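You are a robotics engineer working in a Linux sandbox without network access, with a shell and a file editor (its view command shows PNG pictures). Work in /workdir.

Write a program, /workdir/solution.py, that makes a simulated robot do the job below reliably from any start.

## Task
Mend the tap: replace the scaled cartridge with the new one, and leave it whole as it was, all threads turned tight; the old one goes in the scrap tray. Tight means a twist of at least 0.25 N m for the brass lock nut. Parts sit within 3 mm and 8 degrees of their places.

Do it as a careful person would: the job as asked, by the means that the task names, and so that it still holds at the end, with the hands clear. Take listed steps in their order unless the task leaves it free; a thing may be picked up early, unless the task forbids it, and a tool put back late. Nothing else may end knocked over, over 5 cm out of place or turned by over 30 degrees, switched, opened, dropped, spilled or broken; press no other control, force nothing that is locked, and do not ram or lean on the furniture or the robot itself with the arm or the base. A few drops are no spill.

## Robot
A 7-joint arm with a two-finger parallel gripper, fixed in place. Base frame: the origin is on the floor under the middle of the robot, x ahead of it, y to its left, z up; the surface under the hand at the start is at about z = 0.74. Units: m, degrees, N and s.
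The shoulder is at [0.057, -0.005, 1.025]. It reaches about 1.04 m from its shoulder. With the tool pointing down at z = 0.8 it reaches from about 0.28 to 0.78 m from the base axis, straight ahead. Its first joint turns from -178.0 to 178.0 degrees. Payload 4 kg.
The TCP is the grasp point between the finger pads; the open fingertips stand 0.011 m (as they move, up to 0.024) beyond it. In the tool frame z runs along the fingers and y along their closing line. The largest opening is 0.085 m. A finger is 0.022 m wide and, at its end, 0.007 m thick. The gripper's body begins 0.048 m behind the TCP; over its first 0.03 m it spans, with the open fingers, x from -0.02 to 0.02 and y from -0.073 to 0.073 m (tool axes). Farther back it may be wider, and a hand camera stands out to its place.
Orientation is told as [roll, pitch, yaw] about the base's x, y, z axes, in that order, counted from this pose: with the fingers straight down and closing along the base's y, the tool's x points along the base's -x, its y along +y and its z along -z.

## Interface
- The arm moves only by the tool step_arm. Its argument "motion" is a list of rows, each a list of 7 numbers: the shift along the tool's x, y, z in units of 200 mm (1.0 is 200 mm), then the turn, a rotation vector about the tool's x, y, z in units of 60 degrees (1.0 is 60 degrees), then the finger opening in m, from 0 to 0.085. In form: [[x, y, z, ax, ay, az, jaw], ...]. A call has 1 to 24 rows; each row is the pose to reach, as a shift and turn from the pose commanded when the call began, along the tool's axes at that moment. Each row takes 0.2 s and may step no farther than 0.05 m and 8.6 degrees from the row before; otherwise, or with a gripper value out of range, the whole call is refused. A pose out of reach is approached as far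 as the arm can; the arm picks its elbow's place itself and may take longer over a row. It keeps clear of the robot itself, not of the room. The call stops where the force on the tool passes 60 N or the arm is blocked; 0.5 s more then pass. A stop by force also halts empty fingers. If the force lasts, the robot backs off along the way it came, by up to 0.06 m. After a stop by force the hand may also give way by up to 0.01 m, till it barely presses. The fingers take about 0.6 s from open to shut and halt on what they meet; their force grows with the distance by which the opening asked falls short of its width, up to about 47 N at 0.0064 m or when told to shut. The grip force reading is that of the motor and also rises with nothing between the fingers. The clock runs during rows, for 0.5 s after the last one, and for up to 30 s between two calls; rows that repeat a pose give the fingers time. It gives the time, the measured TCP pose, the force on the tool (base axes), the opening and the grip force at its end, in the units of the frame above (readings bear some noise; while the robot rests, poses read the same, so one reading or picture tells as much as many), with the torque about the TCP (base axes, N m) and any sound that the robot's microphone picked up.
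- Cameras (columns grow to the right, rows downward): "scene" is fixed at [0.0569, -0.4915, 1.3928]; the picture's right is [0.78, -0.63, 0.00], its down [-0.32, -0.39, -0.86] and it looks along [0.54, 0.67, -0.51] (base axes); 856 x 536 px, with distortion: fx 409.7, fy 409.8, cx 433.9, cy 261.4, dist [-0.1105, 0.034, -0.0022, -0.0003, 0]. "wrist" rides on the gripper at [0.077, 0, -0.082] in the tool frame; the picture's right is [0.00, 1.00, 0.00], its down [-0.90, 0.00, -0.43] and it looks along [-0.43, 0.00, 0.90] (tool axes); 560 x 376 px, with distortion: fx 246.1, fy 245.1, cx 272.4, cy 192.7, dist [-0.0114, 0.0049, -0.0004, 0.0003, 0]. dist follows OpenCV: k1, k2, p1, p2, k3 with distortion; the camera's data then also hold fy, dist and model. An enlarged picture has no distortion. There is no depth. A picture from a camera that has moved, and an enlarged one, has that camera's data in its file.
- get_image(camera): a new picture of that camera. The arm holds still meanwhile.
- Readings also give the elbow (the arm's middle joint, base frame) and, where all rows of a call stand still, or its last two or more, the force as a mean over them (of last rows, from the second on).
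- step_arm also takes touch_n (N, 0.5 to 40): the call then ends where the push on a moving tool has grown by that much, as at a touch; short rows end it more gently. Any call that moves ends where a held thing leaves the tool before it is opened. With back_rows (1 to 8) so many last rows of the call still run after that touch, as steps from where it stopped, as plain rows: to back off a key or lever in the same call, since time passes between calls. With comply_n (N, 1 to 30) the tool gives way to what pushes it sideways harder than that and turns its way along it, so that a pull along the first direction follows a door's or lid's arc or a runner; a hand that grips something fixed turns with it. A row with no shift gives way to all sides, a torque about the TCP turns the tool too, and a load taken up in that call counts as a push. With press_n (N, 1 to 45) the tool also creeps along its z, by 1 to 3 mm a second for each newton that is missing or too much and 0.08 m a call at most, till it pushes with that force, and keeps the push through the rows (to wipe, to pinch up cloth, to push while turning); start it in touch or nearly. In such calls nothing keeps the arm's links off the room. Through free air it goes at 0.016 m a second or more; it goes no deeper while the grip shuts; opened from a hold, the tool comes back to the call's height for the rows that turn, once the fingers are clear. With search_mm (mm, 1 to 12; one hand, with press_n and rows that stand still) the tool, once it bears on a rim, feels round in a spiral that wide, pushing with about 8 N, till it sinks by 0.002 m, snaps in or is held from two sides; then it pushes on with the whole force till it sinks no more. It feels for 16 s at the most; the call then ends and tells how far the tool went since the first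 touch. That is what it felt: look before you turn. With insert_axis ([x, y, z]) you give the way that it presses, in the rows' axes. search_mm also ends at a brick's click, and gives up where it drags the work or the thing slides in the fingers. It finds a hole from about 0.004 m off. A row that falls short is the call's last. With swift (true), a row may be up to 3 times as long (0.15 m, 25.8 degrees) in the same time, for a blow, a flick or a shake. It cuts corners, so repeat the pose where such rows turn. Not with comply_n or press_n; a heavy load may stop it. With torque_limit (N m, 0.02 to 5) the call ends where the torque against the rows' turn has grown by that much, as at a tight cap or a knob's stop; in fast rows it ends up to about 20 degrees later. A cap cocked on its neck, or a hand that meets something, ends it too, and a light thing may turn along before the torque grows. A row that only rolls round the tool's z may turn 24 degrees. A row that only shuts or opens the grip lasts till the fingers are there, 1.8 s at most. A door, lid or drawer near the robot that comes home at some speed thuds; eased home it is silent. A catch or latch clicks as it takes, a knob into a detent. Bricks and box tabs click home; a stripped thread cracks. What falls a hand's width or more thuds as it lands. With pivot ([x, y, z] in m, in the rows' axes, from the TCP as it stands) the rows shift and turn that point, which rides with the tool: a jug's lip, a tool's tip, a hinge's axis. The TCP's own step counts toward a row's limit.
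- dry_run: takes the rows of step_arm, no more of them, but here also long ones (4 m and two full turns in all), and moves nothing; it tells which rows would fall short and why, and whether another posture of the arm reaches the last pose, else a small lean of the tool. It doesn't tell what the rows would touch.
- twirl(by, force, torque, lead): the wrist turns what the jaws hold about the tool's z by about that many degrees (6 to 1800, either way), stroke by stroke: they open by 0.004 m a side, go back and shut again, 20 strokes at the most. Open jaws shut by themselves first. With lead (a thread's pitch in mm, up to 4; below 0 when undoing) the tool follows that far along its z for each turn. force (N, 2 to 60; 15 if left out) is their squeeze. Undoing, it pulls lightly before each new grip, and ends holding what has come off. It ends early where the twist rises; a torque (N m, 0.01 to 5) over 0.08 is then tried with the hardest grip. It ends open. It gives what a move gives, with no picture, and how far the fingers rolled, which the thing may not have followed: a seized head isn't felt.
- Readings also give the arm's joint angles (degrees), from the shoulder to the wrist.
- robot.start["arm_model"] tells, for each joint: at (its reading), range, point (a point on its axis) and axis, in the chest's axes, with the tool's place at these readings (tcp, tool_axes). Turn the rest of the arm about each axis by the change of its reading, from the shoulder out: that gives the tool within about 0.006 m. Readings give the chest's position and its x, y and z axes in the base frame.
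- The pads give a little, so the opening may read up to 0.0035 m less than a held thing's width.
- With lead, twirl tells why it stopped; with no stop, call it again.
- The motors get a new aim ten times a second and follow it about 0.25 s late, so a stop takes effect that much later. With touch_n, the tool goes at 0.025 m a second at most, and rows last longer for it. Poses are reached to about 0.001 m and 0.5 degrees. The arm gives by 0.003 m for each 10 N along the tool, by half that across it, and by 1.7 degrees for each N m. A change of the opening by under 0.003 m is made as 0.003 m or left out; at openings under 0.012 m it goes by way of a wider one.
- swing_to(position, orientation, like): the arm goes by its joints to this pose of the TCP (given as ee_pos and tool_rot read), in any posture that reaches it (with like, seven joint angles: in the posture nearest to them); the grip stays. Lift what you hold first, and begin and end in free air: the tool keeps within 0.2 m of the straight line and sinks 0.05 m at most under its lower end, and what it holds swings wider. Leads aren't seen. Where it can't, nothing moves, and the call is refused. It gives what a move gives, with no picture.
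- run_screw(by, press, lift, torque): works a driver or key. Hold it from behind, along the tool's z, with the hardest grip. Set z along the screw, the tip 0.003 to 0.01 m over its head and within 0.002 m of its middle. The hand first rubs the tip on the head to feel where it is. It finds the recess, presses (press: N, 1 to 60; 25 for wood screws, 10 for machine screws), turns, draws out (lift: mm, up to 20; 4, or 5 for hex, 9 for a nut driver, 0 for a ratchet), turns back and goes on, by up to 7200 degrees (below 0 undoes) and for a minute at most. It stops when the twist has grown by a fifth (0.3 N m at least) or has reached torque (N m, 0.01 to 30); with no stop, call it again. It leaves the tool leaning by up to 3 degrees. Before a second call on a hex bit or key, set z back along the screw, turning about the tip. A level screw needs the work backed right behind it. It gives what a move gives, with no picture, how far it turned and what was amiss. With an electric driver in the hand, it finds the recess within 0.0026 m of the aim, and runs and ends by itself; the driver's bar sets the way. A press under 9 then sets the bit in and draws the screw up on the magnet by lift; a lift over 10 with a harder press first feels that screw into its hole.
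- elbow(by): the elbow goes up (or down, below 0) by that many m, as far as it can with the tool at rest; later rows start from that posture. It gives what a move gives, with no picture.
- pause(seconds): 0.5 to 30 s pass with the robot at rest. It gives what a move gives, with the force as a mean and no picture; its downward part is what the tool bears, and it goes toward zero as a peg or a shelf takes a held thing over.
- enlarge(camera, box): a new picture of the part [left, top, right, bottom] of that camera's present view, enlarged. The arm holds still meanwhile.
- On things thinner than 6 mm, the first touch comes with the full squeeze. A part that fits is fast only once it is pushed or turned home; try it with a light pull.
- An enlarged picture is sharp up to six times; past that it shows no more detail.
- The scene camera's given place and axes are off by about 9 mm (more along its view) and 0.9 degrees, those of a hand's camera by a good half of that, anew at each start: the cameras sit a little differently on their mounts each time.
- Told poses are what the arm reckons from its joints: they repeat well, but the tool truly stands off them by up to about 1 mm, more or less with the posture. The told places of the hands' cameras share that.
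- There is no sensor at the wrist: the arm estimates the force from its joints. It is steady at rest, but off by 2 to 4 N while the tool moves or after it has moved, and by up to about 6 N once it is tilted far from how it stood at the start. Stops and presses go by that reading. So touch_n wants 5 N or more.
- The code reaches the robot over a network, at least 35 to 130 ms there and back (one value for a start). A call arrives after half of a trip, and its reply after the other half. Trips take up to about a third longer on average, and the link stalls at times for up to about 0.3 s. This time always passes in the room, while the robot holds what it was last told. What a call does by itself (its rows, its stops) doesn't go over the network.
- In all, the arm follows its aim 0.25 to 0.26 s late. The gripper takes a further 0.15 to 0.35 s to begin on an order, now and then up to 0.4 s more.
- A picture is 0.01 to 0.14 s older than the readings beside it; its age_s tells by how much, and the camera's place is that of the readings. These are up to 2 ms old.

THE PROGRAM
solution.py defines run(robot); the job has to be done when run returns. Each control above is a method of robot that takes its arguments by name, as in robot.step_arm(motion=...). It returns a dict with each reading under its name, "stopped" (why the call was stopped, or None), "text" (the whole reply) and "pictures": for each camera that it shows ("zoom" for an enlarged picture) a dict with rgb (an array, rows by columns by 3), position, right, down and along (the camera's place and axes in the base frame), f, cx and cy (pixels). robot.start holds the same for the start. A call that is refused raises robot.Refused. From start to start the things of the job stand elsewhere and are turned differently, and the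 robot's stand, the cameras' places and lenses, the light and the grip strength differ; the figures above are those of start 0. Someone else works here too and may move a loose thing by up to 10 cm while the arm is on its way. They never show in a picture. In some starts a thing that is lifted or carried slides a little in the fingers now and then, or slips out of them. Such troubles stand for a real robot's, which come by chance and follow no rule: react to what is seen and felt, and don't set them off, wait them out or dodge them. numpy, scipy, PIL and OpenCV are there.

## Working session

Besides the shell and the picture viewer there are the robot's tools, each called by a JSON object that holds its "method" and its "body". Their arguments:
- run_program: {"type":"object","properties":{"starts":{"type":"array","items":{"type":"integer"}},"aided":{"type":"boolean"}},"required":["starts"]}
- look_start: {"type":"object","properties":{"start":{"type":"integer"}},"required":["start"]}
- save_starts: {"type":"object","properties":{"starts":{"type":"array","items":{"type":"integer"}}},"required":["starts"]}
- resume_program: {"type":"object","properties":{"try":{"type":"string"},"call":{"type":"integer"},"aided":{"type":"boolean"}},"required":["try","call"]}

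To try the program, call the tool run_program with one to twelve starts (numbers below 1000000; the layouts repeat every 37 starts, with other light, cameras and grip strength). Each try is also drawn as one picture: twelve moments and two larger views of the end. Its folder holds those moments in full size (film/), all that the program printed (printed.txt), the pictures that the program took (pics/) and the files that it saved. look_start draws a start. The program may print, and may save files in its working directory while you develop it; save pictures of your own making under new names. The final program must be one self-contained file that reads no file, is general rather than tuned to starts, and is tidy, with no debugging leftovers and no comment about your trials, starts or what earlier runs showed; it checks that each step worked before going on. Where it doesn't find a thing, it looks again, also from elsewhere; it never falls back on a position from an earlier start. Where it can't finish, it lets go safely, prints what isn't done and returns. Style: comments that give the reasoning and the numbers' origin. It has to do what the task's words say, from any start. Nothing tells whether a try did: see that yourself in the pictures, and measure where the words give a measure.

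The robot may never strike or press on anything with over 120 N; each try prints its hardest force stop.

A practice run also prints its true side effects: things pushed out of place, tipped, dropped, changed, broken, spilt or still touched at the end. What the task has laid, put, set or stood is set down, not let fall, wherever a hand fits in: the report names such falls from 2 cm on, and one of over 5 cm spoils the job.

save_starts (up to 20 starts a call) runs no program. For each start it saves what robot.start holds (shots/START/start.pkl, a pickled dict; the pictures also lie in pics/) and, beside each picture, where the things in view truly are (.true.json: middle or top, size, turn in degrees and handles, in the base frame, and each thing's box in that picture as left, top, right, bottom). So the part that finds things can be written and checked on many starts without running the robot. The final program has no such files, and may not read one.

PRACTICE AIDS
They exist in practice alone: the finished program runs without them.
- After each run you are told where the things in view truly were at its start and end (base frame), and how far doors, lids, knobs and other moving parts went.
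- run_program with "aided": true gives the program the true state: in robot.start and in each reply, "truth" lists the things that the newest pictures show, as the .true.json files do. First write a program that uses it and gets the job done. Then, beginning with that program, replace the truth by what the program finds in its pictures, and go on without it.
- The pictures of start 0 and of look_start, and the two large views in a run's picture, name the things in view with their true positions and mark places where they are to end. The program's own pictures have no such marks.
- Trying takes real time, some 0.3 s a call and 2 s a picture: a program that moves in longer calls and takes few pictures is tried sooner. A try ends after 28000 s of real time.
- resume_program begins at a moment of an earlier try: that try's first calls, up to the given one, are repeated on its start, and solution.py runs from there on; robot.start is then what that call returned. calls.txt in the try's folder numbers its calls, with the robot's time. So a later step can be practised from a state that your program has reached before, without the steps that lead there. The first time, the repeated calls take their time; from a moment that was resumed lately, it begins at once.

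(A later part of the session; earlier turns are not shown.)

```bash
cd /workdir && cat src/d_fit.py src/e_camera.py src/f_colour.py src/g_arm.py
```

```text
# ---------------------------------------------------------------------------------------------------- fitting shapes

def sample(image, pixels):
    pixels = pixels.astype(np.float32).reshape(len(pixels), -1, 2)
    if np.iscomplexobj(image):
        return sample(image.real, pixels) + 1j * sample(image.imag, pixels)
    return cv2.remap(np.ascontiguousarray(image), pixels[..., 0], pixels[..., 1], cv2.INTER_LINEAR)


def drawn(view, shape, pose):
    """The shape's outline in a view, where the hand doesn't hide it: points, pixels, normals and lengths in mm."""
    points, ways, lengths = shape.outline(pose, view.eye())
    pixels = view.project(points)
    along = view.project(points + ways * MM) - pixels
    size = np.linalg.norm(along, axis=1) + 1e-9
    lengths = lengths * size * np.linalg.norm(points - view.eye(), axis=1) / (view.focal[0] * MM)
    keep = sample(view.edges()[1], pixels)[:, 0] > 0
    return points[keep], pixels[keep], ((along[:, 1] - 1j * along[:, 0]) / size)[keep], lengths[keep]


def across(view, pixels, normals, offsets):
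    """How well the picture's edges agree with the outline, at these offsets (px) along its normals."""
    spots = pixels[:, None] + offsets[None, :, None] * np.stack([normals.real, normals.imag], axis=1)[:, None]
    found = sample(view.edges()[0], spots) * np.conj(normals ** 2)[:, None]
    return np.maximum(found.real - np.abs(found.imag), 0), spots


def scan(view, shape, poses, reach, cell=0.0016):
    """Slides each pose over the level square within reach; gives the best place for each, the best first."""
    blur = cell * view.focal[0] / np.linalg.norm(poses[0][:3, 3] - view.eye())
    edges = view.edges()[0]
    soft = np.pad(cv2.GaussianBlur(edges.real.copy(), (0, 0), 0.7 * blur) + 1j * cv2.GaussianBlur(edges.imag.copy(), (0, 0), 0.7 * blur), 1)
    shifts = Grid((0, 0), reach, cell).xy.reshape(-1, 2).astype(np.float32)
    found = []
    for pose in poses:
        points, pixels, normals, lengths = drawn(view, shape, pose)
        if len(points) < 20:
            continue
        some = slice(None, None, 1 + len(points) // 130)
        points, pixels, weights = points[some], pixels[some], (np.conj(normals ** 2) * lengths)[some] * some.step
        # Each point slides at its own rate, which keeps the perspective right.
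        rates = np.stack([view.project(points + step) - view.project(points - step) for step in np.eye(3)[:2] * 0.01], axis=-1)
        spots = (pixels[..., None].astype(np.float32) + 1.5 + (rates / 0.02).astype(np.float32) @ shifts.T).astype(np.int32)
        scores = (weights.astype(np.complex64) @ soft[spots[:, 1].clip(0, len(soft) - 1), spots[:, 0].clip(0, soft.shape[1] - 1)]).real
        found.append((scores.max() / np.sqrt(lengths.sum()), shifted(pose, np.r_[shifts[scores.argmax()], 0])))
    return [pose for _, pose in sorted(found, key=lambda f: -f[0])]


def refine(views, shape, pose, free, axes=np.eye(3), reaches=(4, 3, 2, 1.2, 0.8, 0.6)):
    """Pulls the outline onto the nearest edges, sought within a shrinking reach (mm). 'free' numbers the motions
    allowed: 0 to 2 are shifts along the axes, 3 to 5 turns about them."""
    for reach in reaches:
        rows, gaps = [], []
        for view in views:
            points, pixels, normals, lengths = drawn(view, shape, pose)
            if len(points) < 10:
                continue
            scale = MM * view.focal[0] / np.linalg.norm(pose[:3, 3] - view.eye())
            offsets = np.linspace(-1, 1, 25) * max(reach * scale, 2.0)
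            agree, spots = across(view, pixels, normals, offsets)
            best = (agree * np.sqrt(sample(view.edges()[2], spots)) * np.exp(-(offsets / offsets[-1]) ** 2)).argmax(axis=1)
            weight = np.sqrt(lengths) * agree[np.arange(len(best)), best] / scale
            motions = [a * MM for a in axes.T] + [np.cross(a, points - pose[:3, 3]) * np.radians(1) for a in axes.T]
            rates = [((view.project(points + motions[k]) - pixels) @ [1, 1j] * np.conj(normals)).real for k in free]
            rows.append(np.column_stack(rates) * weight[:, None])
            gaps.append(offsets[best] * weight)
        if not rows:
            break
        rows, gaps, step = np.concatenate(rows), np.concatenate(gaps), np.zeros(6)
        for _ in range(3):
            trust = rows / (1 + ((gaps - rows @ step[free]) / (0.4 * reach)) ** 2)[:, None]
            step[free] = np.linalg.solve(trust.T @ rows + 0.02 * np.eye(len(free)), trust.T @ gaps)
        pose = shifted(pose, axes @ step[:3] * MM)
        pose[:3, :3] = Rotation.from_rotvec(axes @ step[3:], degrees=True).as_matrix() @ pose[:3, :3]
    return pose


def match(views, shape, pose):
    """The share of the outline that lies within 0.4 mm of an edge, and the outline's length in mm."""
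    hit = whole = 0.0
    for view in views:
        _, pixels, normals, lengths = drawn(view, shape, pose)
        if len(pixels):
            scale = MM * view.focal[0] / np.linalg.norm(pose[:3, 3] - view.eye())
            hit += lengths @ across(view, pixels, normals, np.linspace(-1, 1, 5) * max(0.4 * scale, 0.7))[0].max(axis=1)
            whole += lengths.sum()
    return hit / max(whole, 60.0), whole


def best_fit(views, shape, poses, reach, free, cell=0.0016, tries=6):
    """The pose that explains most edges, with its matched share. A share of 0.15 is what chance gives."""
    best = (-np.inf, 0.0, None)
    for pose in scan(views[-1], shape, poses, reach, cell)[:tries]:
        pose = refine(views, shape, pose, free)
        share, length = match(views, shape, pose)
        best = max(best, ((share - 0.15) * length, share, pose), key=lambda b: b[0])
    return best[2], best[1]


class Camera:
    """The hand camera sits a little off its told place. Only with the right error do all views agree about the
    bench's stains and grain, and do the open pads show where they are."""

    def __init__(self, start):
        self.in_tool = np.linalg.inv(tool_frame(start)) @ camera_frame(start["pictures"]["wrist"])
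        self.error = np.eye(4)
        self.seen, self.pairs = [], []

    def add(self, view):
        eye = view.eye()
        grid = Grid(eye, min(0.5, 1.3 * (eye[2] - BENCH)), 0.0012)
        grey = cv2.cvtColor(view.flat(view.rgb, grid), cv2.COLOR_RGB2GRAY)
        mask = cv2.erode(view.flat(view.clear(), grid), np.ones((15, 15), np.uint8))
        keys, words = cv2.SIFT_create(1500, contrastThreshold=0.012).detectAndCompute(grey, mask)
        if len(keys) < 10:
            return
        # OpenCV's SIFT tells places a quarter pixel too far down and right.
        spots = grid.place(np.array([k.pt[::-1] for k in keys]) - 0.25)
        pixels = view.project(np.c_[spots, np.full(len(spots), BENCH)])
        for other, other_pixels, other_words in self.seen:
            near = np.linalg.norm(spots[:, None] - other.on_level(other_pixels)[None], axis=2) < 0.05
            found = cv2.BFMatcher().knnMatch(words, other_words, k=2, mask=near.astype(np.uint8))
            good = np.array([(m[0].queryIdx, m[0].trainIdx) for m in found
                             if len(m) == 2 and m[0].distance < 0.7 * m[1].distance])
            if len(good) >= 8:
                self.pairs.append((view, pixels[good[:, 0]], other, other_pixels[good[:, 1]]))
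        self.seen.append((view, pixels, words))

    def solve(self):
        """Matches are good to about 0.8 mm; the told place to about 6 mm and 0.6 degrees."""
        def misfit(error, pads=None):
            self.error = frame(error[3:] * 0.006 if pads is None else (0, 0, 0), *error[:3] * 0.6)
            if pads is not None:
                self.error[:3, 3] = np.linalg.inv(self.in_tool)[:3, 3] - self.error[:3, :3] @ pads
            return np.concatenate([(a.on_level(pa) - b.on_level(pb)).ravel() / 0.0008 for a, pa, b, pb in self.pairs] + [error])

        rough = least_squares(misfit, np.zeros(6), loss="soft_l1", f_scale=2.0).x
        misfit(rough)
        # The bench leaves the camera's shift unsure by 2 mm. The pads pin it, and the bench then tells the turn alone.
        pads = []
        for view, _, _ in self.seen:
            bare = View(view.picture, self, None)
            pose = refine([bare], PADS, view.tool, [0, 1], view.pose()[:3, :3], reaches=(4, 3, 2, 1, 1))
            pads.append(moved(np.linalg.inv(view.pose()), pose[:3, 3]))
        pads = np.median(pads, axis=0)
        misfit(least_squares(misfit, rough[:3], loss="cauchy", args=(pads,)).x, pads)


# ---------------------------------------------------------------------------------------------------- colours

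def tints(rgb):
    """log(R / G), log(B / G) and log(G). Shade changes only the last, a colour cast only shifts the first two."""
    red, green, blue = np.log(cv2.GaussianBlur(rgb.astype(np.float32), (0, 0), 1.0) + 6).transpose(2, 0, 1)
    return np.dstack([red - green, blue - green, green])


class Colours:
    """Tells colours by how they differ from the bench's wood, which lies under the hand at the start."""

    def __init__(self, view):
        grid = Grid(view.tool[:3, 3], 0.25, 0.004)
        near = view.flat(tints(view.rgb), grid)[view.flat(view.clear(), grid) > 0]
        # Floor, robot and paper are greyer than the wood, stains and shadows darker.
        near = near[near[:, 1] <= np.median(near[:, 1])]
        self.wood = np.median(near[near[:, 2] >= np.median(near[:, 2])], axis=0)

    def masks(self, view):
        red, blue, light = (tints(view.rgb) - self.wood).transpose(2, 0, 1)
        clear = view.clear() > 0
        wood = (np.abs(red) < 0.13) & (np.abs(blue) < 0.17) & clear
        light = light - (np.median(light[wood]) if wood.any() else 0.0)
        found = {"wood": wood, "red": red > 0.55, "blue": (red < -0.5) & (blue > 0.6), "brass": blue < -0.35,
                 "dark": (red < -0.13) & (blue > 0.24) & (light < -0.3), "paper": (blue > 0.15) & (red < 0) & (light > -0.1)}
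        return {name: (mask & clear).astype(np.uint8) for name, mask in found.items()}

    def patches(self, view, colour, least, height):
        """Patches of a colour that have the bench's wood round them, unlike bricks, floor and the leaflet's drawings."""
        masks, grid = self.masks(view), Grid(view.eye(), 0.7, 0.002)
        wood, seen = view.flat(masks["wood"], grid, height), view.flat(view.clear(), grid, height)
        mask = cv2.morphologyEx(view.flat(masks[colour], grid, height), cv2.MORPH_CLOSE, np.ones((5, 5), np.uint8))
        found = []
        for cells in grid.blobs(mask, least):
            inside = np.zeros_like(mask)
            cv2.fillConvexPoly(inside, cv2.convexHull(np.rint((cells - grid.corner) / grid.cell).astype(np.int32)[:, ::-1]), 1)
            around = (cv2.dilate(inside, np.ones((31, 31), np.uint8)) > inside) & (seen > 0)
            if np.ptp(cells, axis=0).max() < 0.3 and wood[around].sum() > 0.4 * around.sum():
                found.append(cells)
        return found


# ---------------------------------------------------------------------------------------------------- the arm

class Setback(Exception):
    """A step went wrong in a way that another attempt may mend."""


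class Arm:
    """Collects rows with to() and wait(), and sends them with run(). Its yaw is never wrapped: the twist, which is
    the yaw less the hand's bearing from the base, has to stay between 0 and 360, where the last joint ends."""

    FLIP = np.diag([-1.0, 1.0, -1.0])

    def __init__(self, robot):
        self.robot, self.reading, self.queue, self.heard = robot, robot.start, [], ""
        model = robot.start["arm_model"]
        self.shoulder = np.array([*model["point"][0][:2], model["point"][1][2]]) + robot.start["chest position"]
        self.jaw = min(0.085, self.reading["opening"])
        self.sync()

    def bearing(self, xy):
        return heading(np.asarray(xy)[:2] - self.shoulder[:2])

    def twist(self, tool):
        return (heading(tool[:, 0]) - self.bearing(tool[:3, 3])) % 360.0

    def stretch(self, tool):
        """From the shoulder to the wrist, which lies 0.31 m behind the TCP. The straight arm spans 0.735 m."""
        return np.linalg.norm(moved(tool, 0.31 * UP) - self.shoulder)

    def here(self):
        return np.array(self.reading["ee_pos"], float)

    def force(self):
        return np.array(self.reading.get("mean force", self.reading["ft_force"]), float)

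    def pose(self):
        return frame(self.pos, *self.angles)

    def sync(self):
        """After a stop, the robot's commanded pose is the measured one."""
        roll, pitch, yaw = self.reading["tool_rot"]
        # The last joint reads about the twist less 180, which tells on which side of its dead zone the hand is.
        about = self.bearing(self.here()) + self.reading["joint angles"][6] + 180.0
        self.pos, self.angles = self.here(), np.array([about + wrap(yaw - about), pitch, roll])
        self.sent = self.pose()

    def state(self, pose):
        roll, pitch, _ = Rotation.from_matrix(pose[:3, :3]).as_euler("xyz", degrees=True)
        return np.r_[pose[:3, 3], self.bearing(pose[:3, 3]) + self.twist(pose), pitch, roll]

    def to(self, goal=None, yaw=None, jaw=None, step=0.045, turn=8.0):
        """A straight move to a point or a pose, by at most this step and turn a row."""
        start = np.r_[self.pos, self.angles]
        end = self.state(goal) if np.ndim(goal) == 2 else np.r_[self.pos if goal is None else goal, self.angles]
        end[3] = end[3] if yaw is None else yaw
        self.pos, self.angles, self.jaw = end[:3], end[3:], self.jaw if jaw is None else min(jaw, 0.085)
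        count = max(1, int(np.ceil(max(np.linalg.norm((end - start)[:3]) / step, np.abs((end - start)[3:]).sum() / turn))))
        self.queue += [(start + (end - start) * i / count, self.jaw) for i in range(1, count + 1)]
        return self

    def wait(self, rows):
        self.queue += [(np.r_[self.pos, self.angles], self.jaw)] * rows
        return self

    def rows(self, queue):
        """The rows as step_arm takes them, and whether one of them is so long that it needs 'swift'."""
        rows, spin, swift, last = [], np.zeros(3), False, self.sent
        axes = self.sent[:3, :3] @ self.FLIP
        for state, jaw in queue:
            pose = frame(state[:3], *state[3:])
            vector = Rotation.from_matrix(axes.T @ pose[:3, :3] @ self.FLIP).as_rotvec(degrees=True)
            spin = vector * (1.0 - 360.0 / np.linalg.norm(vector)) if np.linalg.norm(vector - spin) > 180.0 else vector
            step = np.linalg.inv(last) @ pose
            swift |= np.linalg.norm(step[:3, 3]) > 0.0495 or np.degrees(Rotation.from_matrix(step[:3, :3]).magnitude()) > 8.55
            rows.append(np.r_[axes.T @ (state[:3] - self.sent[:3, 3]) / 0.2, spin / 60.0, jaw].tolist())
            last = pose
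        return rows, bool(swift), last

    def reaches(self, pose):
        """Asks the robot whether its joints allow this pose."""
        reply = self.robot.dry_run(motion=self.rows([(self.state(pose), self.jaw)])[0])
        return "fall short" not in reply["text"]

    def run(self, **options):
        """Sends the rows, 24 to a call, and tells why the arm stopped, if it did."""
        queue, self.queue, self.heard = self.queue, [], ""
        for first in range(0, len(queue), 24):
            rows, swift, self.sent = self.rows(queue[first:first + 24])
            self.reading = self.robot.step_arm(motion=rows, **options, **({"swift": True} if swift else {}))
            self.heard += self.reading.get("heard", "")
            if self.reading["stopped"]:
                self.sync()
                return self.reading["stopped"]
        return None
```

```bash
cd /workdir && cat src/h_bench.py
```

```text
# ---------------------------------------------------------------------------------------------------- the bench

class Bench:
    """Knows where everything is, looks for it, and moves the hand clear of it."""

    def __init__(self, robot):
        self.robot, self.arm, self.camera = robot, Arm(robot), Camera(robot.start)
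        self.latest = View(robot.start["pictures"]["wrist"], self.camera, robot.start["opening"])
        self.colours = Colours(self.latest)
        self.tap = self.tray = self.leaflet = self.inland = None
        self.places = {}  # the poses of the parts that are neither held nor lost
        self.held = self.in_hand = None  # the held part's name, and its pose in the tool's frame
        self.stations, self.at_start = [], []

    # ------------------------------------------------------------------ moving

    def things(self):
        fixed = [(TAP, self.tap), (TRAY, self.tray), (LEAFLET, self.leaflet)]
        return [thing for thing in fixed if thing[1] is not None] + [(PARTS[n].shape, pose) for n, pose in self.places.items()]

    def room(self, tool, opening, laden=True):
        """The least gap between the hand with its load and the things. Fingertips may come 10 mm nearer to the bench."""
        points = moved(tool, hand_points(opening))
        if self.held and laden:
            points = np.concatenate([points, moved(tool @ self.in_hand, PARTS[self.held].shape.filling)])
        return min([points[:, 2].min() - BENCH + 0.01] + [shape.gap(pose, points).min() for shape, pose in self.things()])

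    def raised(self, tool, height):
        """The pose at that z or above, drawn toward the base as far as the arm's length demands."""
        tool = shifted(tool, max(0.0, height - tool[2, 3]) * UP)
        while self.arm.stretch(tool) > 0.728:
            tool = shifted(tool, np.r_[-0.002 * unit(self.arm.bearing(tool[:3, 3])), 0])
        return tool

    def fits(self, tool, opening, gap=0.004):
        """Whether the hand can come down to this pose, 40 degrees off the last joint's ends and off the elbow's."""
        return (40 <= self.arm.twist(tool) <= 320 and 0.3 < self.arm.stretch(tool) < 0.727
                and self.room(tool, opening, laden=False) > gap and moved(tool, hand_points(opening))[:, 2].min() > BENCH + MM
                and all(self.room(self.raised(tool, tool[2, 3] + rise), opening, laden=False) > gap for rise in (0.02, 0.05, 0.1))
                and (tilt_of(tool) < 20 or self.arm.reaches(tool)))

    def go(self, **options):
        """Runs the collected rows. Tells whether they ended at the touch or torque asked for; any other stop is a setback."""
        stopped = self.arm.run(**options)
        if stopped and self.held and "left the tool" in stopped:
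            self.arm.wait(2).run()
        if self.held and self.arm.reading["opening"] < 0.005:
            name, self.held = self.held, None
            raise Setback(f"the {name} slipped out of the fingers")
        if stopped and not (options and "asked" in stopped):
            raise Setback(stopped)
        return bool(stopped)

    def travel(self, goal, jaw=None):
        """Goes to a pose by the lowest way that clears everything by 12 mm, so that a load is never high up."""
        arm, start = self.arm, self.arm.pose()
        opening = PARTS[self.held].width if self.held else max(arm.jaw, jaw or 0.0)
        for height in np.arange(min(start[2, 3], goal[2, 3]), BENCH + 0.44, 0.015):
            up, down = self.raised(start, height), self.raised(goal, height)
            count = 3 + int(np.linalg.norm(up[:3, 3] - down[:3, 3]) / 0.015 + abs(arm.twist(up) - arm.twist(down)) / 12)
            way = np.linspace(arm.state(up), arm.state(down), count)[1:-1]
            if all(self.room(frame(state[:3], *state[3:]), opening) > 0.012 for state in way):
                break
        pace = {"step": 0.035, "turn": 12.0} if self.held else {"step": 0.065, "turn": 18.0}
        if up[2, 3] > start[2, 3] + MM:
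            arm.to(up, **pace).wait(1)
        arm.to(down, jaw=jaw, **pace)
        if down[2, 3] > goal[2, 3] + MM:
            arm.wait(1).to(goal, **pace)
        arm.wait(2)
        self.go()

    # ------------------------------------------------------------------ looking

    def look(self):
        return View(self.robot.get_image(camera="wrist")["pictures"]["wrist"], self.camera, self.arm.reading["opening"])

    def zoom(self, point, size):
        """An enlarged picture that is 'size' metres high at this point."""
        wide = self.latest
        wide.told = tool_frame(self.arm.reading) @ self.camera.in_tool
        whole = np.array(wide.rgb.shape[1::-1], float)
        half = whole / 2 * min(1.0, wide.focal[1] * size / np.linalg.norm(point - wide.eye()) / whole[1])
        middle = np.clip(wide.project(point), half, whole - half)
        reply = self.robot.enlarge(camera="wrist", box=[int(v) for v in np.r_[middle - half, middle + half]])
        return View(reply["pictures"]["zoom"], self.camera, self.arm.reading["opening"])

    def hover(self, xy, heights, yaw=None):
        """Brings the camera over a place, at the first of these heights where the hand has room."""
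        outward = self.arm.bearing(xy) + 180
        opening = PARTS[self.held].width if self.held else 0.085
        for height, pitch, turned in itertools.product(heights, (0, 15, 30, 45), (outward if yaw is None else yaw, outward)):
            tool = frame((0, 0, 0), turned, pitch)
            tool = shifted(tool, at(xy, height) - moved(tool, self.camera.in_tool[:3, 3]))
            if self.room(tool, opening) > 0.012 and self.fits(tool, opening, 0.01):
                return self.travel(tool, None if self.held else 0.085)
        raise Setback("the camera can't get over the place")

    def station(self, bearing, pitch, twist=180):
        """From 0.4 m up and 0.5 m out, a picture covers a metre of the bench, and the hand passes over the leaflet."""
        return frame(at(self.arm.shoulder[:2] + 0.49 * unit(bearing), 0.4), bearing + twist, pitch)

    def view_from(self, station):
        self.travel(station, None if self.held else 0.085)
        return self.look()

    def spot_tap(self, view):
        """The tap's rough pose, from its dark plate and then its outline, of which 0.3 matches in a wide picture."""
        for cells in self.colours.patches(view, "dark", 2500, 0.02)[:3]:
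            poses = [frame(at(cells.mean(axis=0), 0), yaw) for yaw in range(0, 360, 10)]
            pose, share = best_fit([view], WHOLE_TAP, poses, 0.07, [0, 1, 5], 0.004, 3)
            if share > 0.26 and match([view], WHOLE_TAP, pose)[1] > 900:
                return pose
        return None

    def spot_tray(self, views):
        """Notes the tray's pose if one of the views shows it, and tells whether one did."""
        found = []
        for view in views:
            for cells in self.colours.patches(view, "red", 4000, 0.02)[:2]:
                poses = [frame(at(cells.mean(axis=0), 0), yaw) for yaw in range(0, 180, 6)]
                pose, share = best_fit([view], TRAY, poses, 0.04, [0, 1, 5], 0.003, 3)
                if pose is not None and len(cells) > 1500:
                    found.append((share * match([view], TRAY, pose)[1], pose))
        if found:
            self.tray = max(found, key=lambda f: f[0])[1]
        return bool(found)

    def map_bench(self, views):
        """Notes how far each place lies from the bench's edges, and where the leaflet stands."""
        grid = Grid(self.tap[:3, 3], 0.7, 0.004)
        votes, paper = np.zeros((2, grid.size, grid.size), int)
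        for view in views:
            masks = self.colours.masks(view)
            beside = 1 - cv2.dilate(view.covered(WHOLE_TAP, self.tap), disc(11))
            votes += 3 * view.flat(masks["wood"] * beside, grid) - view.flat(view.clear() * beside, grid).astype(int)
            paper |= cv2.morphologyEx(view.flat(masks["paper"] * beside, grid), cv2.MORPH_OPEN, disc(5))
        # Closing by 0.2 m fills in stains and things.
        top = cv2.morphologyEx(cv2.medianBlur((votes > 0).astype(np.uint8), 7), cv2.MORPH_CLOSE, disc(51))
        self.inland = grid, cv2.distanceTransform(top, cv2.DIST_L2, 5) * grid.cell
        local = moved(np.linalg.inv(self.tap), np.dstack([grid.xy, np.zeros_like(paper)]))
        behind = cv2.morphologyEx((paper * (local[..., 0] < -0.05)).astype(np.uint8), cv2.MORPH_CLOSE, disc(9))
        sheets = [c for c in grid.blobs(behind, 8000) if np.linalg.norm(c - self.tap[:2, 3], axis=1).min() < 0.4]
        if sheets:
            # The lower edge stands on the bench, so all views agree on it: it is the longest side that faces forward.
            hull = sheets[0][ConvexHull(sheets[0]).vertices]
            facing = [(np.linalg.norm(b - a), heading(b - a) - 90) for a, b in zip(hull, np.roll(hull, -1, axis=0))]
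            front = heading(self.tap[:, 0])
            yaw = max(facing, key=lambda f: f[0] * (abs(wrap(f[1] - front)) < 40))[1]
            ahead, aside = sheets[0] @ unit(yaw), sheets[0] @ unit(yaw + 90)
            ends = aside[ahead > ahead.max() - 0.02]
            # Where only a part of the edge was seen, its end nearer to the tap is the sure one.
            near, far = sorted((ends.min(), ends.max()), key=lambda end: abs(end - self.tap[:2, 3] @ unit(yaw + 90)))
            self.leaflet = frame(at(ahead.max() * unit(yaw) + (near + 0.21 * np.sign(far - near)) * unit(yaw + 90), 0), yaw)

    def survey(self):
        arm = self.arm
        bearing, side = arm.bearing(arm.pos), 90 if arm.twist(arm.pose()) < 180 else 270
        views = [View(self.robot.start["pictures"]["wrist"], self.camera, arm.jaw), self.view_from(self.station(bearing, 0, side))]
        self.tap = self.spot_tap(views[1])
        self.tap = self.spot_tap(views[0]) if self.tap is None else self.tap
        for turn in (0, 40, -40, 80, -80):
            if self.tap is None:
                self.tap = self.spot_tap(self.view_from(self.station(bearing + turn, 18)))
        if self.tap is None:
            raise Setback("the tap is nowhere to be seen")
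        self.places = {name: self.seat(name) for name in ("lever", "shroud", "nut", OLD)}
        middle = arm.bearing(self.tap[:3, 3])
        side = 22 if wrap(arm.bearing(arm.pos) - middle) > 0 else -22
        self.stations = [self.station(middle + side, 15), self.station(middle, 28), self.station(middle - side, 15)]
        self.at_start = [self.view_from(station) for station in self.stations]
        self.hover(self.tap[:2, 3], (0.35, 0.39), heading(self.tap[:, 0]))
        self.stations.append(arm.pose())
        self.at_start.append(self.look())
        views += self.at_start
        for view in views:
            self.camera.add(view)
        self.camera.solve()
        close = self.zoom(moved(self.tap, (0.01, 0, 0.03)), 0.22)
        tap, share = best_fit([close], WHOLE_TAP, [self.tap @ frame(yaw=turn) for turn in (-3, 0, 3)], 0.03, [0, 1, 5])
        if share < 0.3:
            raise Setback("the tap doesn't look as it should")
        self.move_tap(tap)
        self.map_bench(views)
        self.spot_tray(self.at_start)
        leads = self.blue_leads(self.at_start)
        if leads:
            self.places[NEW] = frame(at(leads[0], 0))

    def seat(self, name):
        return self.tap @ frame(PARTS[name].seat * UP)

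    def on_tap(self, name):
        return name in self.places and np.linalg.norm(self.places[name][:3, 3] - self.seat(name)[:3, 3]) < 0.01

    def move_tap(self, pose):
        mounted = [name for name in PARTS if self.on_tap(name)]
        self.tap = pose
        self.places.update({name: self.seat(name) for name in mounted})

    def level(self, xy):
        """The height of what a part would lie on at this place."""
        for pose, half, height in ((self.tray, (0.062, 0.047), TRAY_FLOOR), (self.tap, (0.05, 0.055), DECK)):
            if pose is not None and (np.abs(moved(np.linalg.inv(pose), at(xy, 0))[:2]) < half).all():
                return height
        return 0.0

    def blue_leads(self, views):
        """Where the new cartridge may be, the largest patch first. The lever's blue dot is too small to count."""
        patches = [cells for view in views for cells in self.colours.patches(view, "blue", 300, 0.025)]
        return self.distinct([cells.mean(axis=0) for cells in sorted(patches, key=len, reverse=True) if len(cells) < 1500])

    def change_leads(self, views):
        """Where the bench looks other than it did from the same stations at the start, apart from known things."""
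        grid, patches = Grid(self.tap[:3, 3], 0.7, 0.002), []
        for now, then in zip(views, self.at_start):
            known = np.max([now.covered(shape, pose) for shape, pose in self.things() + [(WHOLE_TAP, self.tap)]], axis=0)
            valid = now.flat(now.clear() * (1 - cv2.dilate(known, disc(7))), grid, 0.0) * then.flat(then.clear(), grid, 0.0)
            valid = cv2.erode(valid, disc(5)) * (self.inland[1][self.inland[0].cells(grid.xy)].T > 0) > 0
            change = now.flat(tints(now.rgb), grid) - then.flat(tints(then.rgb), grid)
            change = np.abs(change - np.median(change[valid], axis=0)) @ [1.0, 1.0, 0.6]
            mask = cv2.morphologyEx(((change > 0.25) & valid).astype(np.uint8), cv2.MORPH_CLOSE, disc(7))
            # The change lies on the bench in this map; a part's middle is 15 mm above it.
            patches += [(len(cells), now.on_level(now.project(at(cells.mean(axis=0), 0)), 0.015)[0])
                        for cells in grid.blobs(cv2.morphologyEx(mask, cv2.MORPH_OPEN, disc(3)), 300)]
        return self.distinct([xy for _, xy in sorted(patches, key=lambda p: -p[0])])

    def distinct(self, leads):
        kept = []
        for xy in leads:
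            if np.linalg.norm(xy - self.arm.shoulder[:2]) < 0.95 and all(np.linalg.norm(xy - other) > 0.04 for other in kept):
                kept.append(xy)
        return kept

    def rest_poses(self, name, xy):
        """Every way in which the part can lie with its middle at this place."""
        part, poses = PARTS[name], []
        for pitch, roll in part.rests:
            for yaw in [0] if part.rests is ROUND and pitch != 90 else range(0, 360, 6 if name == "lever" else 10):
                pose = frame((0, 0, 0), yaw, pitch, roll)
                corners = moved(pose, part.shape.corners)
                middle = (corners.min(axis=0) + corners.max(axis=0))[:2] / 2 * (name == "lever" or pitch == 90)
                poses.append(part.shape.resting(shifted(pose, at(xy - middle, 0)), self.level(xy)))
        return poses

    def examine(self, name, xy, yaw=None):
        """Looks closely for a part near a place. Notes its pose and gives the picture if it is there."""
        part = PARTS[name]
        for _ in range(2):
            self.hover(xy, (0.22, 0.26, 0.3, 0.35), yaw)
            view = self.zoom(at(xy, 0.02), 0.19 if name == "lever" else 0.125)
            pose, share = best_fit([view], part.shape, self.rest_poses(name, xy), 0.032, [0, 1, 5], tries=10)
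            if share < 0.3:
                return None
            corners = moved(pose, part.shape.corners)
            middle = (corners.min(axis=0) + corners.max(axis=0)) / 2
            blue = self.colours.masks(view)["blue"][view.covered(part.shape, pose) > 0].mean()
            others = [PARTS[other].shape.gap(place, middle[None])[0] for other, place in self.places.items() if other != name]
            if (blue > 0.25) != (name == NEW) or min(others, default=1.0) < 0.003:
                return None
            self.places[name] = pose
            if np.linalg.norm(middle[:2] - xy) < 0.022:
                break
            xy = middle[:2]
        return view

    def find(self, name):
        """Finds a loose part: where it was left, or else anywhere on the bench. Gives the picture, or None."""
        if name in self.places:
            pose = self.places[name]
            lever = name == "lever"
            view = self.examine(name, moved(pose, (0.037 * lever, 0, 0.01))[:2], heading(pose[:, 0]) if lever else None)
            if view:
                return view
            del self.places[name]
        views = [self.view_from(station) for station in self.stations]
        self.spot_tray(views)
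        for xy in (self.blue_leads(views) if name == NEW else self.change_leads(views))[:6]:
            view = self.examine(name, xy)
            if view:
                return view
        return None
```

```bash
cd /workdir && cat src/i_job.py
```

```text
# ---------------------------------------------------------------------------------------------------- handling parts

class Hands(Bench):
    """Picks parts up, turns them the right way up and sets them down."""

    def opening_for(self, name):
        """9 mm to spare on each side."""
        return PARTS[name].span + 0.018

    def grip(self, name, pose):
        """Shuts the fingers, and checks by their opening that they hold the part."""
        self.arm.to(jaw=0.0).wait(1)
        self.go()
        if abs(self.arm.reading["opening"] - PARTS[name].width) > 0.0035:
            self.release(name)
            raise Setback(f"the fingers didn't find the {name}")
        self.held, self.in_hand = name, np.linalg.inv(tool_frame(self.arm.reading)) @ pose
        self.in_hand[1, 3] = 0.0
        self.places.pop(name, None)

    def release(self, name, pose=None):
        self.held = None
        if pose is not None:
            self.places[name] = pose
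        self.arm.to(jaw=self.opening_for(name)).wait(1)
        self.go()

    def rise(self, by, step=0.02):
        self.arm.to(self.raised(self.arm.pose(), self.arm.pos[2] + by), step=step)
        self.go()

    def reach_down(self, tool):
        """The last of the way to a grasp, by touch."""
        self.arm.to(tool, step=0.01).wait(1)
        if self.go(touch_n=7):
            raise Setback("the fingers met something on the way down")

    def regard(self):
        """Looks how the held part lies in the fingers. It can only slide along the pads and swing between them."""
        part, tool = PARTS[self.held], tool_frame(self.arm.reading)
        pivot = frame((0.011 - reach_of_tips(part.width)) * UP)
        view = self.zoom(moved(tool @ self.in_hand, (part.low + 0.008) * UP), 0.1)
        best = (0.0, self.in_hand)
        for swings in ([0], range(-120, 121, 12)):
            for swing, slide in itertools.product(swings, (0.0, 0.005, 0.01)):
                pose = tool @ frame(-slide * UP) @ pivot @ frame(pitch=swing) @ np.linalg.inv(pivot) @ self.in_hand
                pose = refine([view], part.shape, pose, [0, 1, 2, 4], tool[:3, :3])
                share, length = match([view], part.shape, pose)
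                best = max(best, (share * min(1.0, length / 150), np.linalg.inv(tool) @ pose), key=lambda b: b[0])
            if best[0] > 0.33:
                break
        change = np.linalg.inv(self.in_hand) @ best[1]
        self.note(view, best, change)
        # The picture tells the place to 1 mm and the tilt to 2 degrees; the grasp itself was surer than that.
        if best[0] > 0.25 and (np.linalg.norm(change[:3, 3]) > 0.0025 or tilt_of(change) > 4):
            self.in_hand = best[1]
            self.in_hand[1, 3] = 0.0

    def lean(self):
        """By how much the held part's axis is pitched in the tool's frame."""
        return heading((self.in_hand[2, 2], self.in_hand[0, 2]))

    def spots(self):
        """Free places in front of the tap, where the arm is at ease: those with 0.11 m round them first, nearest first."""
        middle = self.arm.bearing(self.tap[:3, 3])
        places = np.array([self.arm.shoulder[:2] + r * unit(middle + a) for r in np.arange(0.38, 0.6, 0.025) for a in range(-54, 55, 3)])
        free = self.inland[1][self.inland[0].cells(places)]
        for shape, pose in self.things():
            outline = moved(pose, shape.filling)[:, :2]
            free = np.minimum(free, np.linalg.norm(places[:, None] - outline, axis=2).min(axis=1))
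        order = np.argsort(np.linalg.norm(places - self.tap[:2, 3], axis=1) + 10 * np.maximum(0.11 - free, 0))
        return places[order][:40]

    def placing(self, spots, pitches, twists):
        """The first tool pose that has room and sets the held part on one of the spots, or None."""
        name, shape = self.held, PARTS[self.held].shape
        for pitch, xy, twist in itertools.product(pitches, spots, twists):
            pose = frame((0, 0, 0), self.arm.bearing(xy) + twist, pitch) @ self.in_hand
            corners = moved(pose, shape.corners)
            middle = corners[corners[:, 2].argmin(), :2] - 0.06 * unit(heading(np.cross(pose[:3, 1], UP))) \
                if name == "lever" and tilt_of(pose) > 20 else (corners.min(axis=0) + corners.max(axis=0))[:2] / 2
            pose = shape.resting(shifted(pose, at(xy - middle, 0)), self.level(xy))
            tool = pose @ np.linalg.inv(self.in_hand)
            if self.room(tool, PARTS[name].width) > 0.004 and self.fits(tool, self.opening_for(name)):
                return tool
        return None

    def touch_down(self, tool):
        """Lowers the held part till it bears, and checks that this is where it should."""
        self.travel(self.raised(tool, tool[2, 3] + 0.035))
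        self.arm.to(shifted(tool, 0.012 * UP), step=0.015).to(shifted(tool, -0.015 * UP), step=0.005)
        if not self.go(touch_n=6) or self.arm.here()[2] > tool[2, 3] + 0.014:
            self.rise(0.03)
            raise Setback(f"the {self.held} didn't come to rest where it should")
        return tool_frame(self.arm.reading) @ self.in_hand

    def roll_flat(self, pose):
        """With the lever's tip on the bench, the hub goes down in an arc about it and swings between the pads."""
        tool, corners = self.arm.pose(), moved(pose, LEVER.corners)
        tip, pivot = corners[corners[:, 2].argmin()], (0.011 - reach_of_tips(0.042)) * UP
        angle, (yaw, pitch, _) = tilt_of(pose) - 20, self.arm.angles
        for share in np.linspace(0, 1, 3 + int(angle / 5)):
            swing = frame(tip)
            swing[:3, :3] = Rotation.from_rotvec(-share * angle * pose[:3, 1], degrees=True).as_matrix()
            swing = swing @ frame(-tip)
            upright = frame((0, 0, 0), yaw, pitch * (1 - share))
            # 2 mm deeper gives the tip about 4 N to grip the bench with.
            self.arm.to(shifted(upright, moved(swing @ tool, pivot) - moved(upright, pivot) - 0.002 * UP))
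        self.go()
        return swing @ pose

    def park(self):
        """Sets the held part down on a free place, as near to upright as the hand can lean: 40 degrees toward
        the camera or 65 away from it. A round part that is upside down goes on its side and is gripped anew."""
        name, lean = self.held, self.lean()
        twists = sorted(range(60, 301, 30), key=lambda t: abs(t - 180) if name == "lever" else abs(t - self.arm.twist(self.arm.pose())))
        if name == "lever":
            arm_ahead = self.in_hand[1, 1] > 0
            pitches = [np.clip(-lean, -low, high) for low, high in ((40, 65), (30, 45))]
            pitches = [-50 if arm_ahead else 65] + pitches if abs(lean) > 100 else pitches
            twists = twists if arm_ahead else [60, 300, 90, 270]
        else:
            pitches = [p for p in (wrap(rest - lean) for rest in (0, 90, -90, 180)) if -42 < p < 67]
        tool = self.placing(self.spots(), pitches, twists)
        if tool is None:
            raise Setback(f"there is no room to set the {name} down")
        pose = self.touch_down(tool)
        if name == "lever" and tilt_of(pose) > 22:
            pose = self.roll_flat(pose)
        if PARTS[name].rests is ROUND and abs(tilt_of(pose) - 90) < 10:
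            # It would roll along the closing line, so the fingers stay round it while the hand leans over.
            self.held = None
            self.arm.to(jaw=PARTS[name].width + 0.007).wait(1)
            self.go()
            upward = pose[:3, 2] @ frame(yaw=self.arm.angles[0])[:3, 0] > 0
            self.arm.to(grasp(PARTS[name], pose, self.arm.angles[0], 55 if upward else -35), turn=6.0).wait(1)
            self.go()
            self.grip(name, pose)
            self.rise(0.04)
            return self.park()
        self.release(name, pose)
        return self.rise(0.05)

    def grasps(self, name, pose):
        """The ways to take a loose part, the best first."""
        part, outward = PARTS[name], self.arm.bearing(pose[:3, 3]) + 180
        upright = tilt_of(pose) < 30
        if name == "lever" or 30 < tilt_of(pose) < 150:
            line = pose[:3, 1] if name == "lever" else np.cross(UP, pose[:3, 2])
            yaws = [heading(line) - 90, heading(line) + 90]
        else:
            yaws = [outward + turn for turn in sorted(range(-135, 136, 15), key=abs)]
        ways = []
        for yaw in yaws:
            lean = heading((pose[2, 2], pose[:2, 2] @ unit(yaw)))
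            if upright or name == OLD:
                # Leaning the hand toward the base adds to its reach.
                pitches = [(lean if upright else 0) + more for more in (0, 15, 30, 45, -20)]
            else:
                pitches = [p for p in (55, -35, 62, -40, 50, -28) if abs(lean) > 135 or (lean > 0) == (p > 0)]
            for rank, pitch in enumerate(pitches):
                tool = grasp(part, pose, yaw, pitch)
                usable = name == OLD or self.at_seat(name, np.linalg.inv(tool) @ pose) is not None
                ways.append((rank + 2.5 * (not usable), len(ways), tool))
        return [way[2] for way in sorted(ways, key=lambda way: way[:2])]

    def at_seat(self, name, in_hand):
        """The tool's pose that seats a part held like this, or None if the hand would be askew or out of its range."""
        if tilt_of(in_hand) > 3.5 or abs(in_hand[0, 3]) > 0.004:
            return None
        tool = self.seat(name) @ np.linalg.inv(in_hand)
        if PARTS[name].rests is ROUND:
            twist = 325 if name == "nut" else 180
            spin = self.arm.bearing(self.tap[:3, 3]) + twist - heading(tool[:, 0])
            return self.seat(name) @ frame(yaw=spin) @ np.linalg.inv(in_hand)
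        return tool if 42 < self.arm.twist(tool) < 318 else None

    def pick(self, name, view):
        """Takes up a part that the view has just shown."""
        part, pose, opening = PARTS[name], self.places[name], self.opening_for(name)
        tool = next((t for gap in (0.007, 0.003) for t in self.grasps(name, pose) if self.fits(t, opening, gap)), None)
        if tool is None:
            raise Setback(f"the hand has no room to take the {name}")
        top = moved(pose, part.shape.corners)[:, 2].max()
        rise = top + 0.012 - moved(tool, hand_points(opening))[:, 2].min()
        self.travel(self.raised(tool, tool[2, 3] + rise), opening)
        # A second look from here tells whether it is still there, and from another side where exactly.
        close = self.zoom(moved(pose, 0.02 * UP), 0.11)
        now = refine([view, close], part.shape, pose, [0, 1, 5], reaches=(2, 1.2, 0.8, 0.6))
        self.note(close, match([close], part.shape, now), np.linalg.inv(pose) @ now)
        if match([close], part.shape, now)[0] < 0.22:
            raise Setback(f"the {name} is no longer where it was")
        turn = wrap(heading(now[:, 1]) - heading(pose[:, 1])) if name == "lever" else 0.0
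        yaw, pitch, _ = self.arm.state(tool)[3:]
        self.reach_down(grasp(part, now, yaw + turn, pitch))
        self.grip(name, now)
        self.rise(0.03)


# ---------------------------------------------------------------------------------------------------- the job

class Job(Hands):
    """The steps of the repair. Each one starts from whatever state an earlier attempt has left."""

    def strain(self, sign, limit, done):
        """Pulls (1) or pushes (-1) ever harder, up to a limit in N, till done() says so. The arm is a spring of
        2 N/mm or less upward, and stiffer across, where it is eased by 0.12 mm for each N that it feels."""
        arm = self.arm
        for _ in range(10):
            force = arm.force()
            missing = limit + sign * force[2]
            if missing < 2:
                return False
            arm.to(arm.pos + np.r_[force[:2] * 0.12 * MM, sign * np.clip(missing / 2.2, 2, 11) * MM], step=0.004).wait(2)
            self.go()
            if done():
                return True
        return False

    def grip_on_tap(self, name, twist):
        """Grips a part on the tap. The fingers draw the hand to the tap's axis, which corrects its place along their line."""
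        arm, part, seat = self.arm, PARTS[name], self.seat(name)
        yaw = heading(seat[:, 0]) if name == "lever" else arm.bearing(seat[:3, 3]) + twist
        tool = grasp(part, seat, yaw, 0)
        self.travel(self.raised(tool, seat[2, 3] + part.shape.corners[:, 2].max() + 0.04), self.opening_for(name))
        self.reach_down(tool)
        try:
            self.grip(name, seat)
        except Setback:
            self.places.pop(name, None)
            raise
        self.centre()

    def centre(self):
        line = np.r_[unit(self.arm.angles[0] + 90), 0]
        shift = 0.7 * line * (line @ (self.arm.here() - self.tap[:3, 3]))
        self.move_tap(shifted(self.tap, shift))
        self.arm.to(np.r_[self.tap[:2, 3], self.arm.pos[2]])

    def regrip_nut(self, twist, turned):
        """Lets go of the nut, turns back to this twist and grips again; 'turned' is how far it is from tight."""
        arm = self.arm
        pose = shifted(self.seat("nut"), np.clip(turned, 0, THREAD) / 360 * PITCH * UP)
        arm.to(np.r_[self.tap[:2, 3], arm.here()[2]])
        self.release("nut", pose)
        arm.to(grasp(PARTS["nut"], pose, arm.bearing(arm.pos) + twist, 0), turn=22.0).wait(1)
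        self.go()
        self.grip("nut", pose)
        self.centre()

    def unscrew(self):
        """Strokes of 290 degrees under a pull of about 7 N, till the nut follows the pull."""
        arm = self.arm
        for stroke in range(1, 7):
            low = arm.here()[2]
            arm.to(np.r_[self.tap[:2, 3], low + 0.004]).to(yaw=arm.bearing(arm.pos) + 325, turn=22.0)
            self.go()
            if arm.here()[2] > low + 0.003:
                arm.to(np.r_[self.tap[:2, 3], low + 0.009], step=0.003).wait(1)
                self.go()
                if arm.here()[2] > low + 0.007:
                    return True
            self.regrip_nut(35, 290 * stroke)
        return False

    def screw(self):
        """Strokes under a light push till the twist rises. Tells whether that came at the thread's end and stayed."""
        arm, turned = self.arm, 0.0
        while turned < THREAD + 450:
            start = arm.angles[0]
            end = arm.bearing(arm.pos) + 35
            arm.to(np.r_[self.tap[:2, 3], arm.here()[2] - 0.003])
            self.go()
            # Fast rows overshoot a stop, so the last of the thread is taken slowly.
            arm.to(yaw=np.clip(start - (THREAD - 70 - turned), end, start), turn=22.0).to(yaw=end, turn=5.0)
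            stopped = self.go(torque_limit=TIGHT)
            turned += start - arm.angles[0]
            if stopped:
                # A true stop comes again at once; the reading's noise does not.
                start = arm.angles[0]
                arm.to(yaw=start - 12, turn=1.5).wait(1)
                if self.go(torque_limit=TIGHT):
                    return turned > THREAD - 120
                turned += 12
            self.regrip_nut(325, THREAD - turned)
        return False

    def lift_off(self, name):
        """Frees a part from the tap and lifts it clear."""
        arm, part = self.arm, PARTS[name]
        self.grip_on_tap(name, {"shroud": 90, "nut": 35}.get(name, 180))
        low = arm.here()[2]
        if not (self.unscrew() if name == "nut" else self.strain(1, 45, lambda: arm.here()[2] > low + 0.008)):
            arm.to(np.r_[self.tap[:2, 3], arm.here()[2]])
            self.release(name, self.seat(name))
            raise Setback(f"the {name} doesn't come off")
        self.lift_clear()

    def lift_clear(self):
        arm, part = self.arm, PARTS[self.held]
        arm.to(np.r_[self.tap[:2, 3], max(arm.here()[2], BENCH + part.entry + 0.008 - self.in_hand[2, 3])], step=0.01).wait(1)
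        self.go()
        self.regard()

    def locate(self, name):
        """Gives a picture of a loose part. One that isn't on the bench may have fallen back onto the tap."""
        if self.on_tap(name):
            return None
        view = self.find(name)
        if not view:
            self.places[name] = self.seat(name)
        return view

    def take_off(self, name):
        if not self.locate(name):
            self.lift_off(name)
            self.park()

    def scrap(self):
        """Puts the old cartridge into the tray, and looks that it is in."""
        view = self.locate(OLD)
        if view and self.in_tray():
            return
        if view:
            self.pick(OLD, view)
            self.regard()
        else:
            self.lift_off(OLD)
        if not self.see_tray():
            raise Setback("the scrap tray is nowhere to be seen")
        spots = [moved(self.tray, (x, y, 0))[:2] for x, y in ((0, 0), (0.03, 0), (-0.03, 0), (0, 0.015), (0, -0.015))]
        flat = min((wrap(rest - self.lean()) for rest in (0, 90, -90)), key=abs)
        twists = sorted(range(60, 301, 30), key=lambda t: abs(t - 180))
        # For a far tray the hand leans; up to 30 degrees the cartridge drops back onto its foot.
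        tool = self.placing(spots, [flat + more for more in (0, 8, 16, 24, 32)], twists)
        if tool is None:
            raise Setback("the hand can't reach into the tray")
        self.release(OLD, self.touch_down(tool))
        self.rise(0.05)
        if not (self.find(OLD) and self.in_tray()):
            raise Setback("the old cartridge isn't in the tray")

    def see_tray(self):
        if self.tray is not None:
            self.hover(self.tray[:2, 3] - 0.03 * unit(self.arm.bearing(self.tray[:3, 3])), (0.27, 0.31, 0.35))
            if self.spot_tray([self.look()]):
                return True
        return any(self.spot_tray([self.view_from(station)]) for station in self.stations)

    def in_tray(self):
        """Checked against a new picture, since someone may have moved the tray."""
        self.spot_tray([self.look()])
        return all(self.level(moved(self.places[OLD], height * UP)[:2]) == TRAY_FLOOR for height in (0.0, 0.06))

    def lower_onto_tap(self, name, tool):
        """Lowers the part by touch. On a rim it feels round for the hole, and then turns a little for key or square."""
        arm = self.arm

        def high():
            # The nut stays on top of its thread, and the push fits stop up to 4 mm above their seats.
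            return arm.here()[2] - tool[2, 3] > (0.0075 if name == "nut" else 0.0055)

        arm.to(shifted(tool, -0.004 * UP), step=0.005)
        self.go(touch_n=7)
        if high():
            arm.wait(3)
            self.go(press_n=10, search_mm=3)
            arm.sync()
        if high() and name in (NEW, "lever"):
            yaw = arm.angles[0]
            for turn in (6, -6):
                if high():
                    arm.to(arm.here() - 0.005 * UP).to(yaw=yaw + turn, turn=2.0).to(yaw=yaw, turn=3.0)
                    arm.to(np.r_[arm.pos[:2], tool[2, 3] - 0.003], step=0.005)
                    self.go(touch_n=7)
        if high():
            self.lift_clear()
            raise Setback(f"the {name} doesn't go on")

    def press_home(self, name):
        """Smooth pads slide at 25 N, so the fingertips press from above. Tells whether the part is home."""
        arm = self.arm
        # Shut fingers meet the hub or the stem; 30 mm apart they meet the shroud beside its hole.
        opening, top, limit = {"lever": (0.0, 0.027, 50), "shroud": (0.03, 0.0317, 50), NEW: (0.0, 0.0705, 15)}[name]
        tool = frame(moved(self.seat(name), (top + reach_of_tips(opening)) * UP), arm.angles[0])
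        arm.to(shifted(tool, 0.014 * UP), step=0.015).wait(1)
        self.go()
        arm.to(jaw=opening).wait(1)
        self.go()
        arm.to(shifted(tool, -0.004 * UP), step=0.004)
        touched = self.go(touch_n=6)
        snapped = "snap" in arm.heard or (touched and self.strain(-1, limit, lambda: "snap" in arm.heard))
        arm.to(np.r_[self.tap[:2, 3], arm.here()[2] - 0.002], step=0.01).wait(1)
        self.go()
        excess = arm.here()[2] - tool[2, 3]
        self.note(None, (name, 'press', snapped, excess), None)
        arm.to(shifted(tool, 0.02 * UP), step=0.015)
        self.go()
        return touched and abs(excess) < 0.0028 and (snapped or name == NEW or self.holds_fast(name))

    def holds_fast(self, name):
        """A light pull of about 6 N, which a part that is only stuck on follows."""
        arm = self.arm
        self.grip_on_tap(name, 180)
        low = arm.here()[2]
        loose = self.strain(1, 7, lambda: arm.here()[2] > low + 0.0015)
        arm.to(np.r_[self.tap[:2, 3], low], step=0.004)
        self.release(name, self.seat(name))
        return not loose

    def put_on(self, name):
        arm, part = self.arm, PARTS[name]
        for _ in range(5):
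            view = self.locate(name)
            if view:
                self.pick(name, view)
                self.regard()
            else:
                self.lift_off(name)
            tool = self.at_seat(name, self.in_hand) if view else None
            if tool is not None:
                self.travel(self.raised(tool, tool[2, 3] + part.entry - part.seat + 0.013))
                self.regard()
                tool = self.at_seat(name, self.in_hand)
            if tool is not None:
                break
            self.park()
        else:
            raise Setback(f"the {name} can't be brought square into the fingers")
        # Nut and shroud pass the stem with 8 mm to spare, so they need to feel only from the neck down.
        arm.to(shifted(tool, (0.034 if part.rests is ROUND else part.entry - part.seat + 0.004) * UP), step=0.01).wait(2)
        self.go()
        self.lower_onto_tap(name, tool)
        done = self.screw() if name == "nut" else "snap" in arm.heard
        self.release(name, self.seat(name))
        if name != "nut":
            done = self.press_home(name) or done
        self.rise(0.03)
        if not done:
            raise Setback(f"the {name} isn't home")

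    def inspect(self):
        """Clears the hand away and checks from above that the lever sits as it did."""
        self.travel(self.stations[-1], 0.085)
        view = self.zoom(moved(self.seat("lever"), (0.035, 0, 0.02)), 0.15)
        pose = refine([view], LEVER, self.seat("lever"), [0, 1, 5])
        off = np.linalg.inv(self.seat("lever")) @ pose
        self.note(view, match([view], LEVER, pose), off)
        if match([view], LEVER, pose)[0] < 0.25 or np.linalg.norm(off[:3, 3]) > 0.003 or abs(heading(off[:, 0])) > 6:
            raise Setback("the lever doesn't sit as it did")

    def recover(self):
        """Brings the hand back to free air, empty."""
        arm = self.arm
        arm.queue = []
        arm.sync()
        if self.held:
            pose = tool_frame(arm.reading) @ self.in_hand
            if np.linalg.norm(pose[:3, 3] - self.seat(self.held)[:3, 3]) > 0.008:
                self.rise(0.02)
                self.regard()
                return self.park()
            self.release(self.held, self.seat(self.held))
        return self.rise(0.05)

    def attempt(self, step, *names):
        for _ in range(5):
            try:
                step(*names)
                return True
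            except Setback as setback:
                print(f"Setback: {setback}.")
            for _ in range(3):
                try:
                    self.recover()
                    break
                except Setback as setback:
                    print(f"Setback: {setback}.")
        return False

    def note(self, view, score, change):
        pass

    def mend(self):
        steps = [("find the tap", self.survey)]
        steps += [(f"take the {name} off", self.take_off, name) for name in ("lever", "shroud", "nut")]
        steps += [("put the old cartridge in the tray", self.scrap)]
        steps += [(f"put the {name} on", self.put_on, name) for name in (NEW, "nut", "shroud", "lever")]
        steps += [("check the tap", self.inspect)]
        for index, (_, *step) in enumerate(steps):
            if not self.attempt(*step):
                print("Not done: " + "; ".join(left[0] for left in steps[index:]) + ".")
                return
        print("The tap is mended, and the old cartridge is in the tray.")
```

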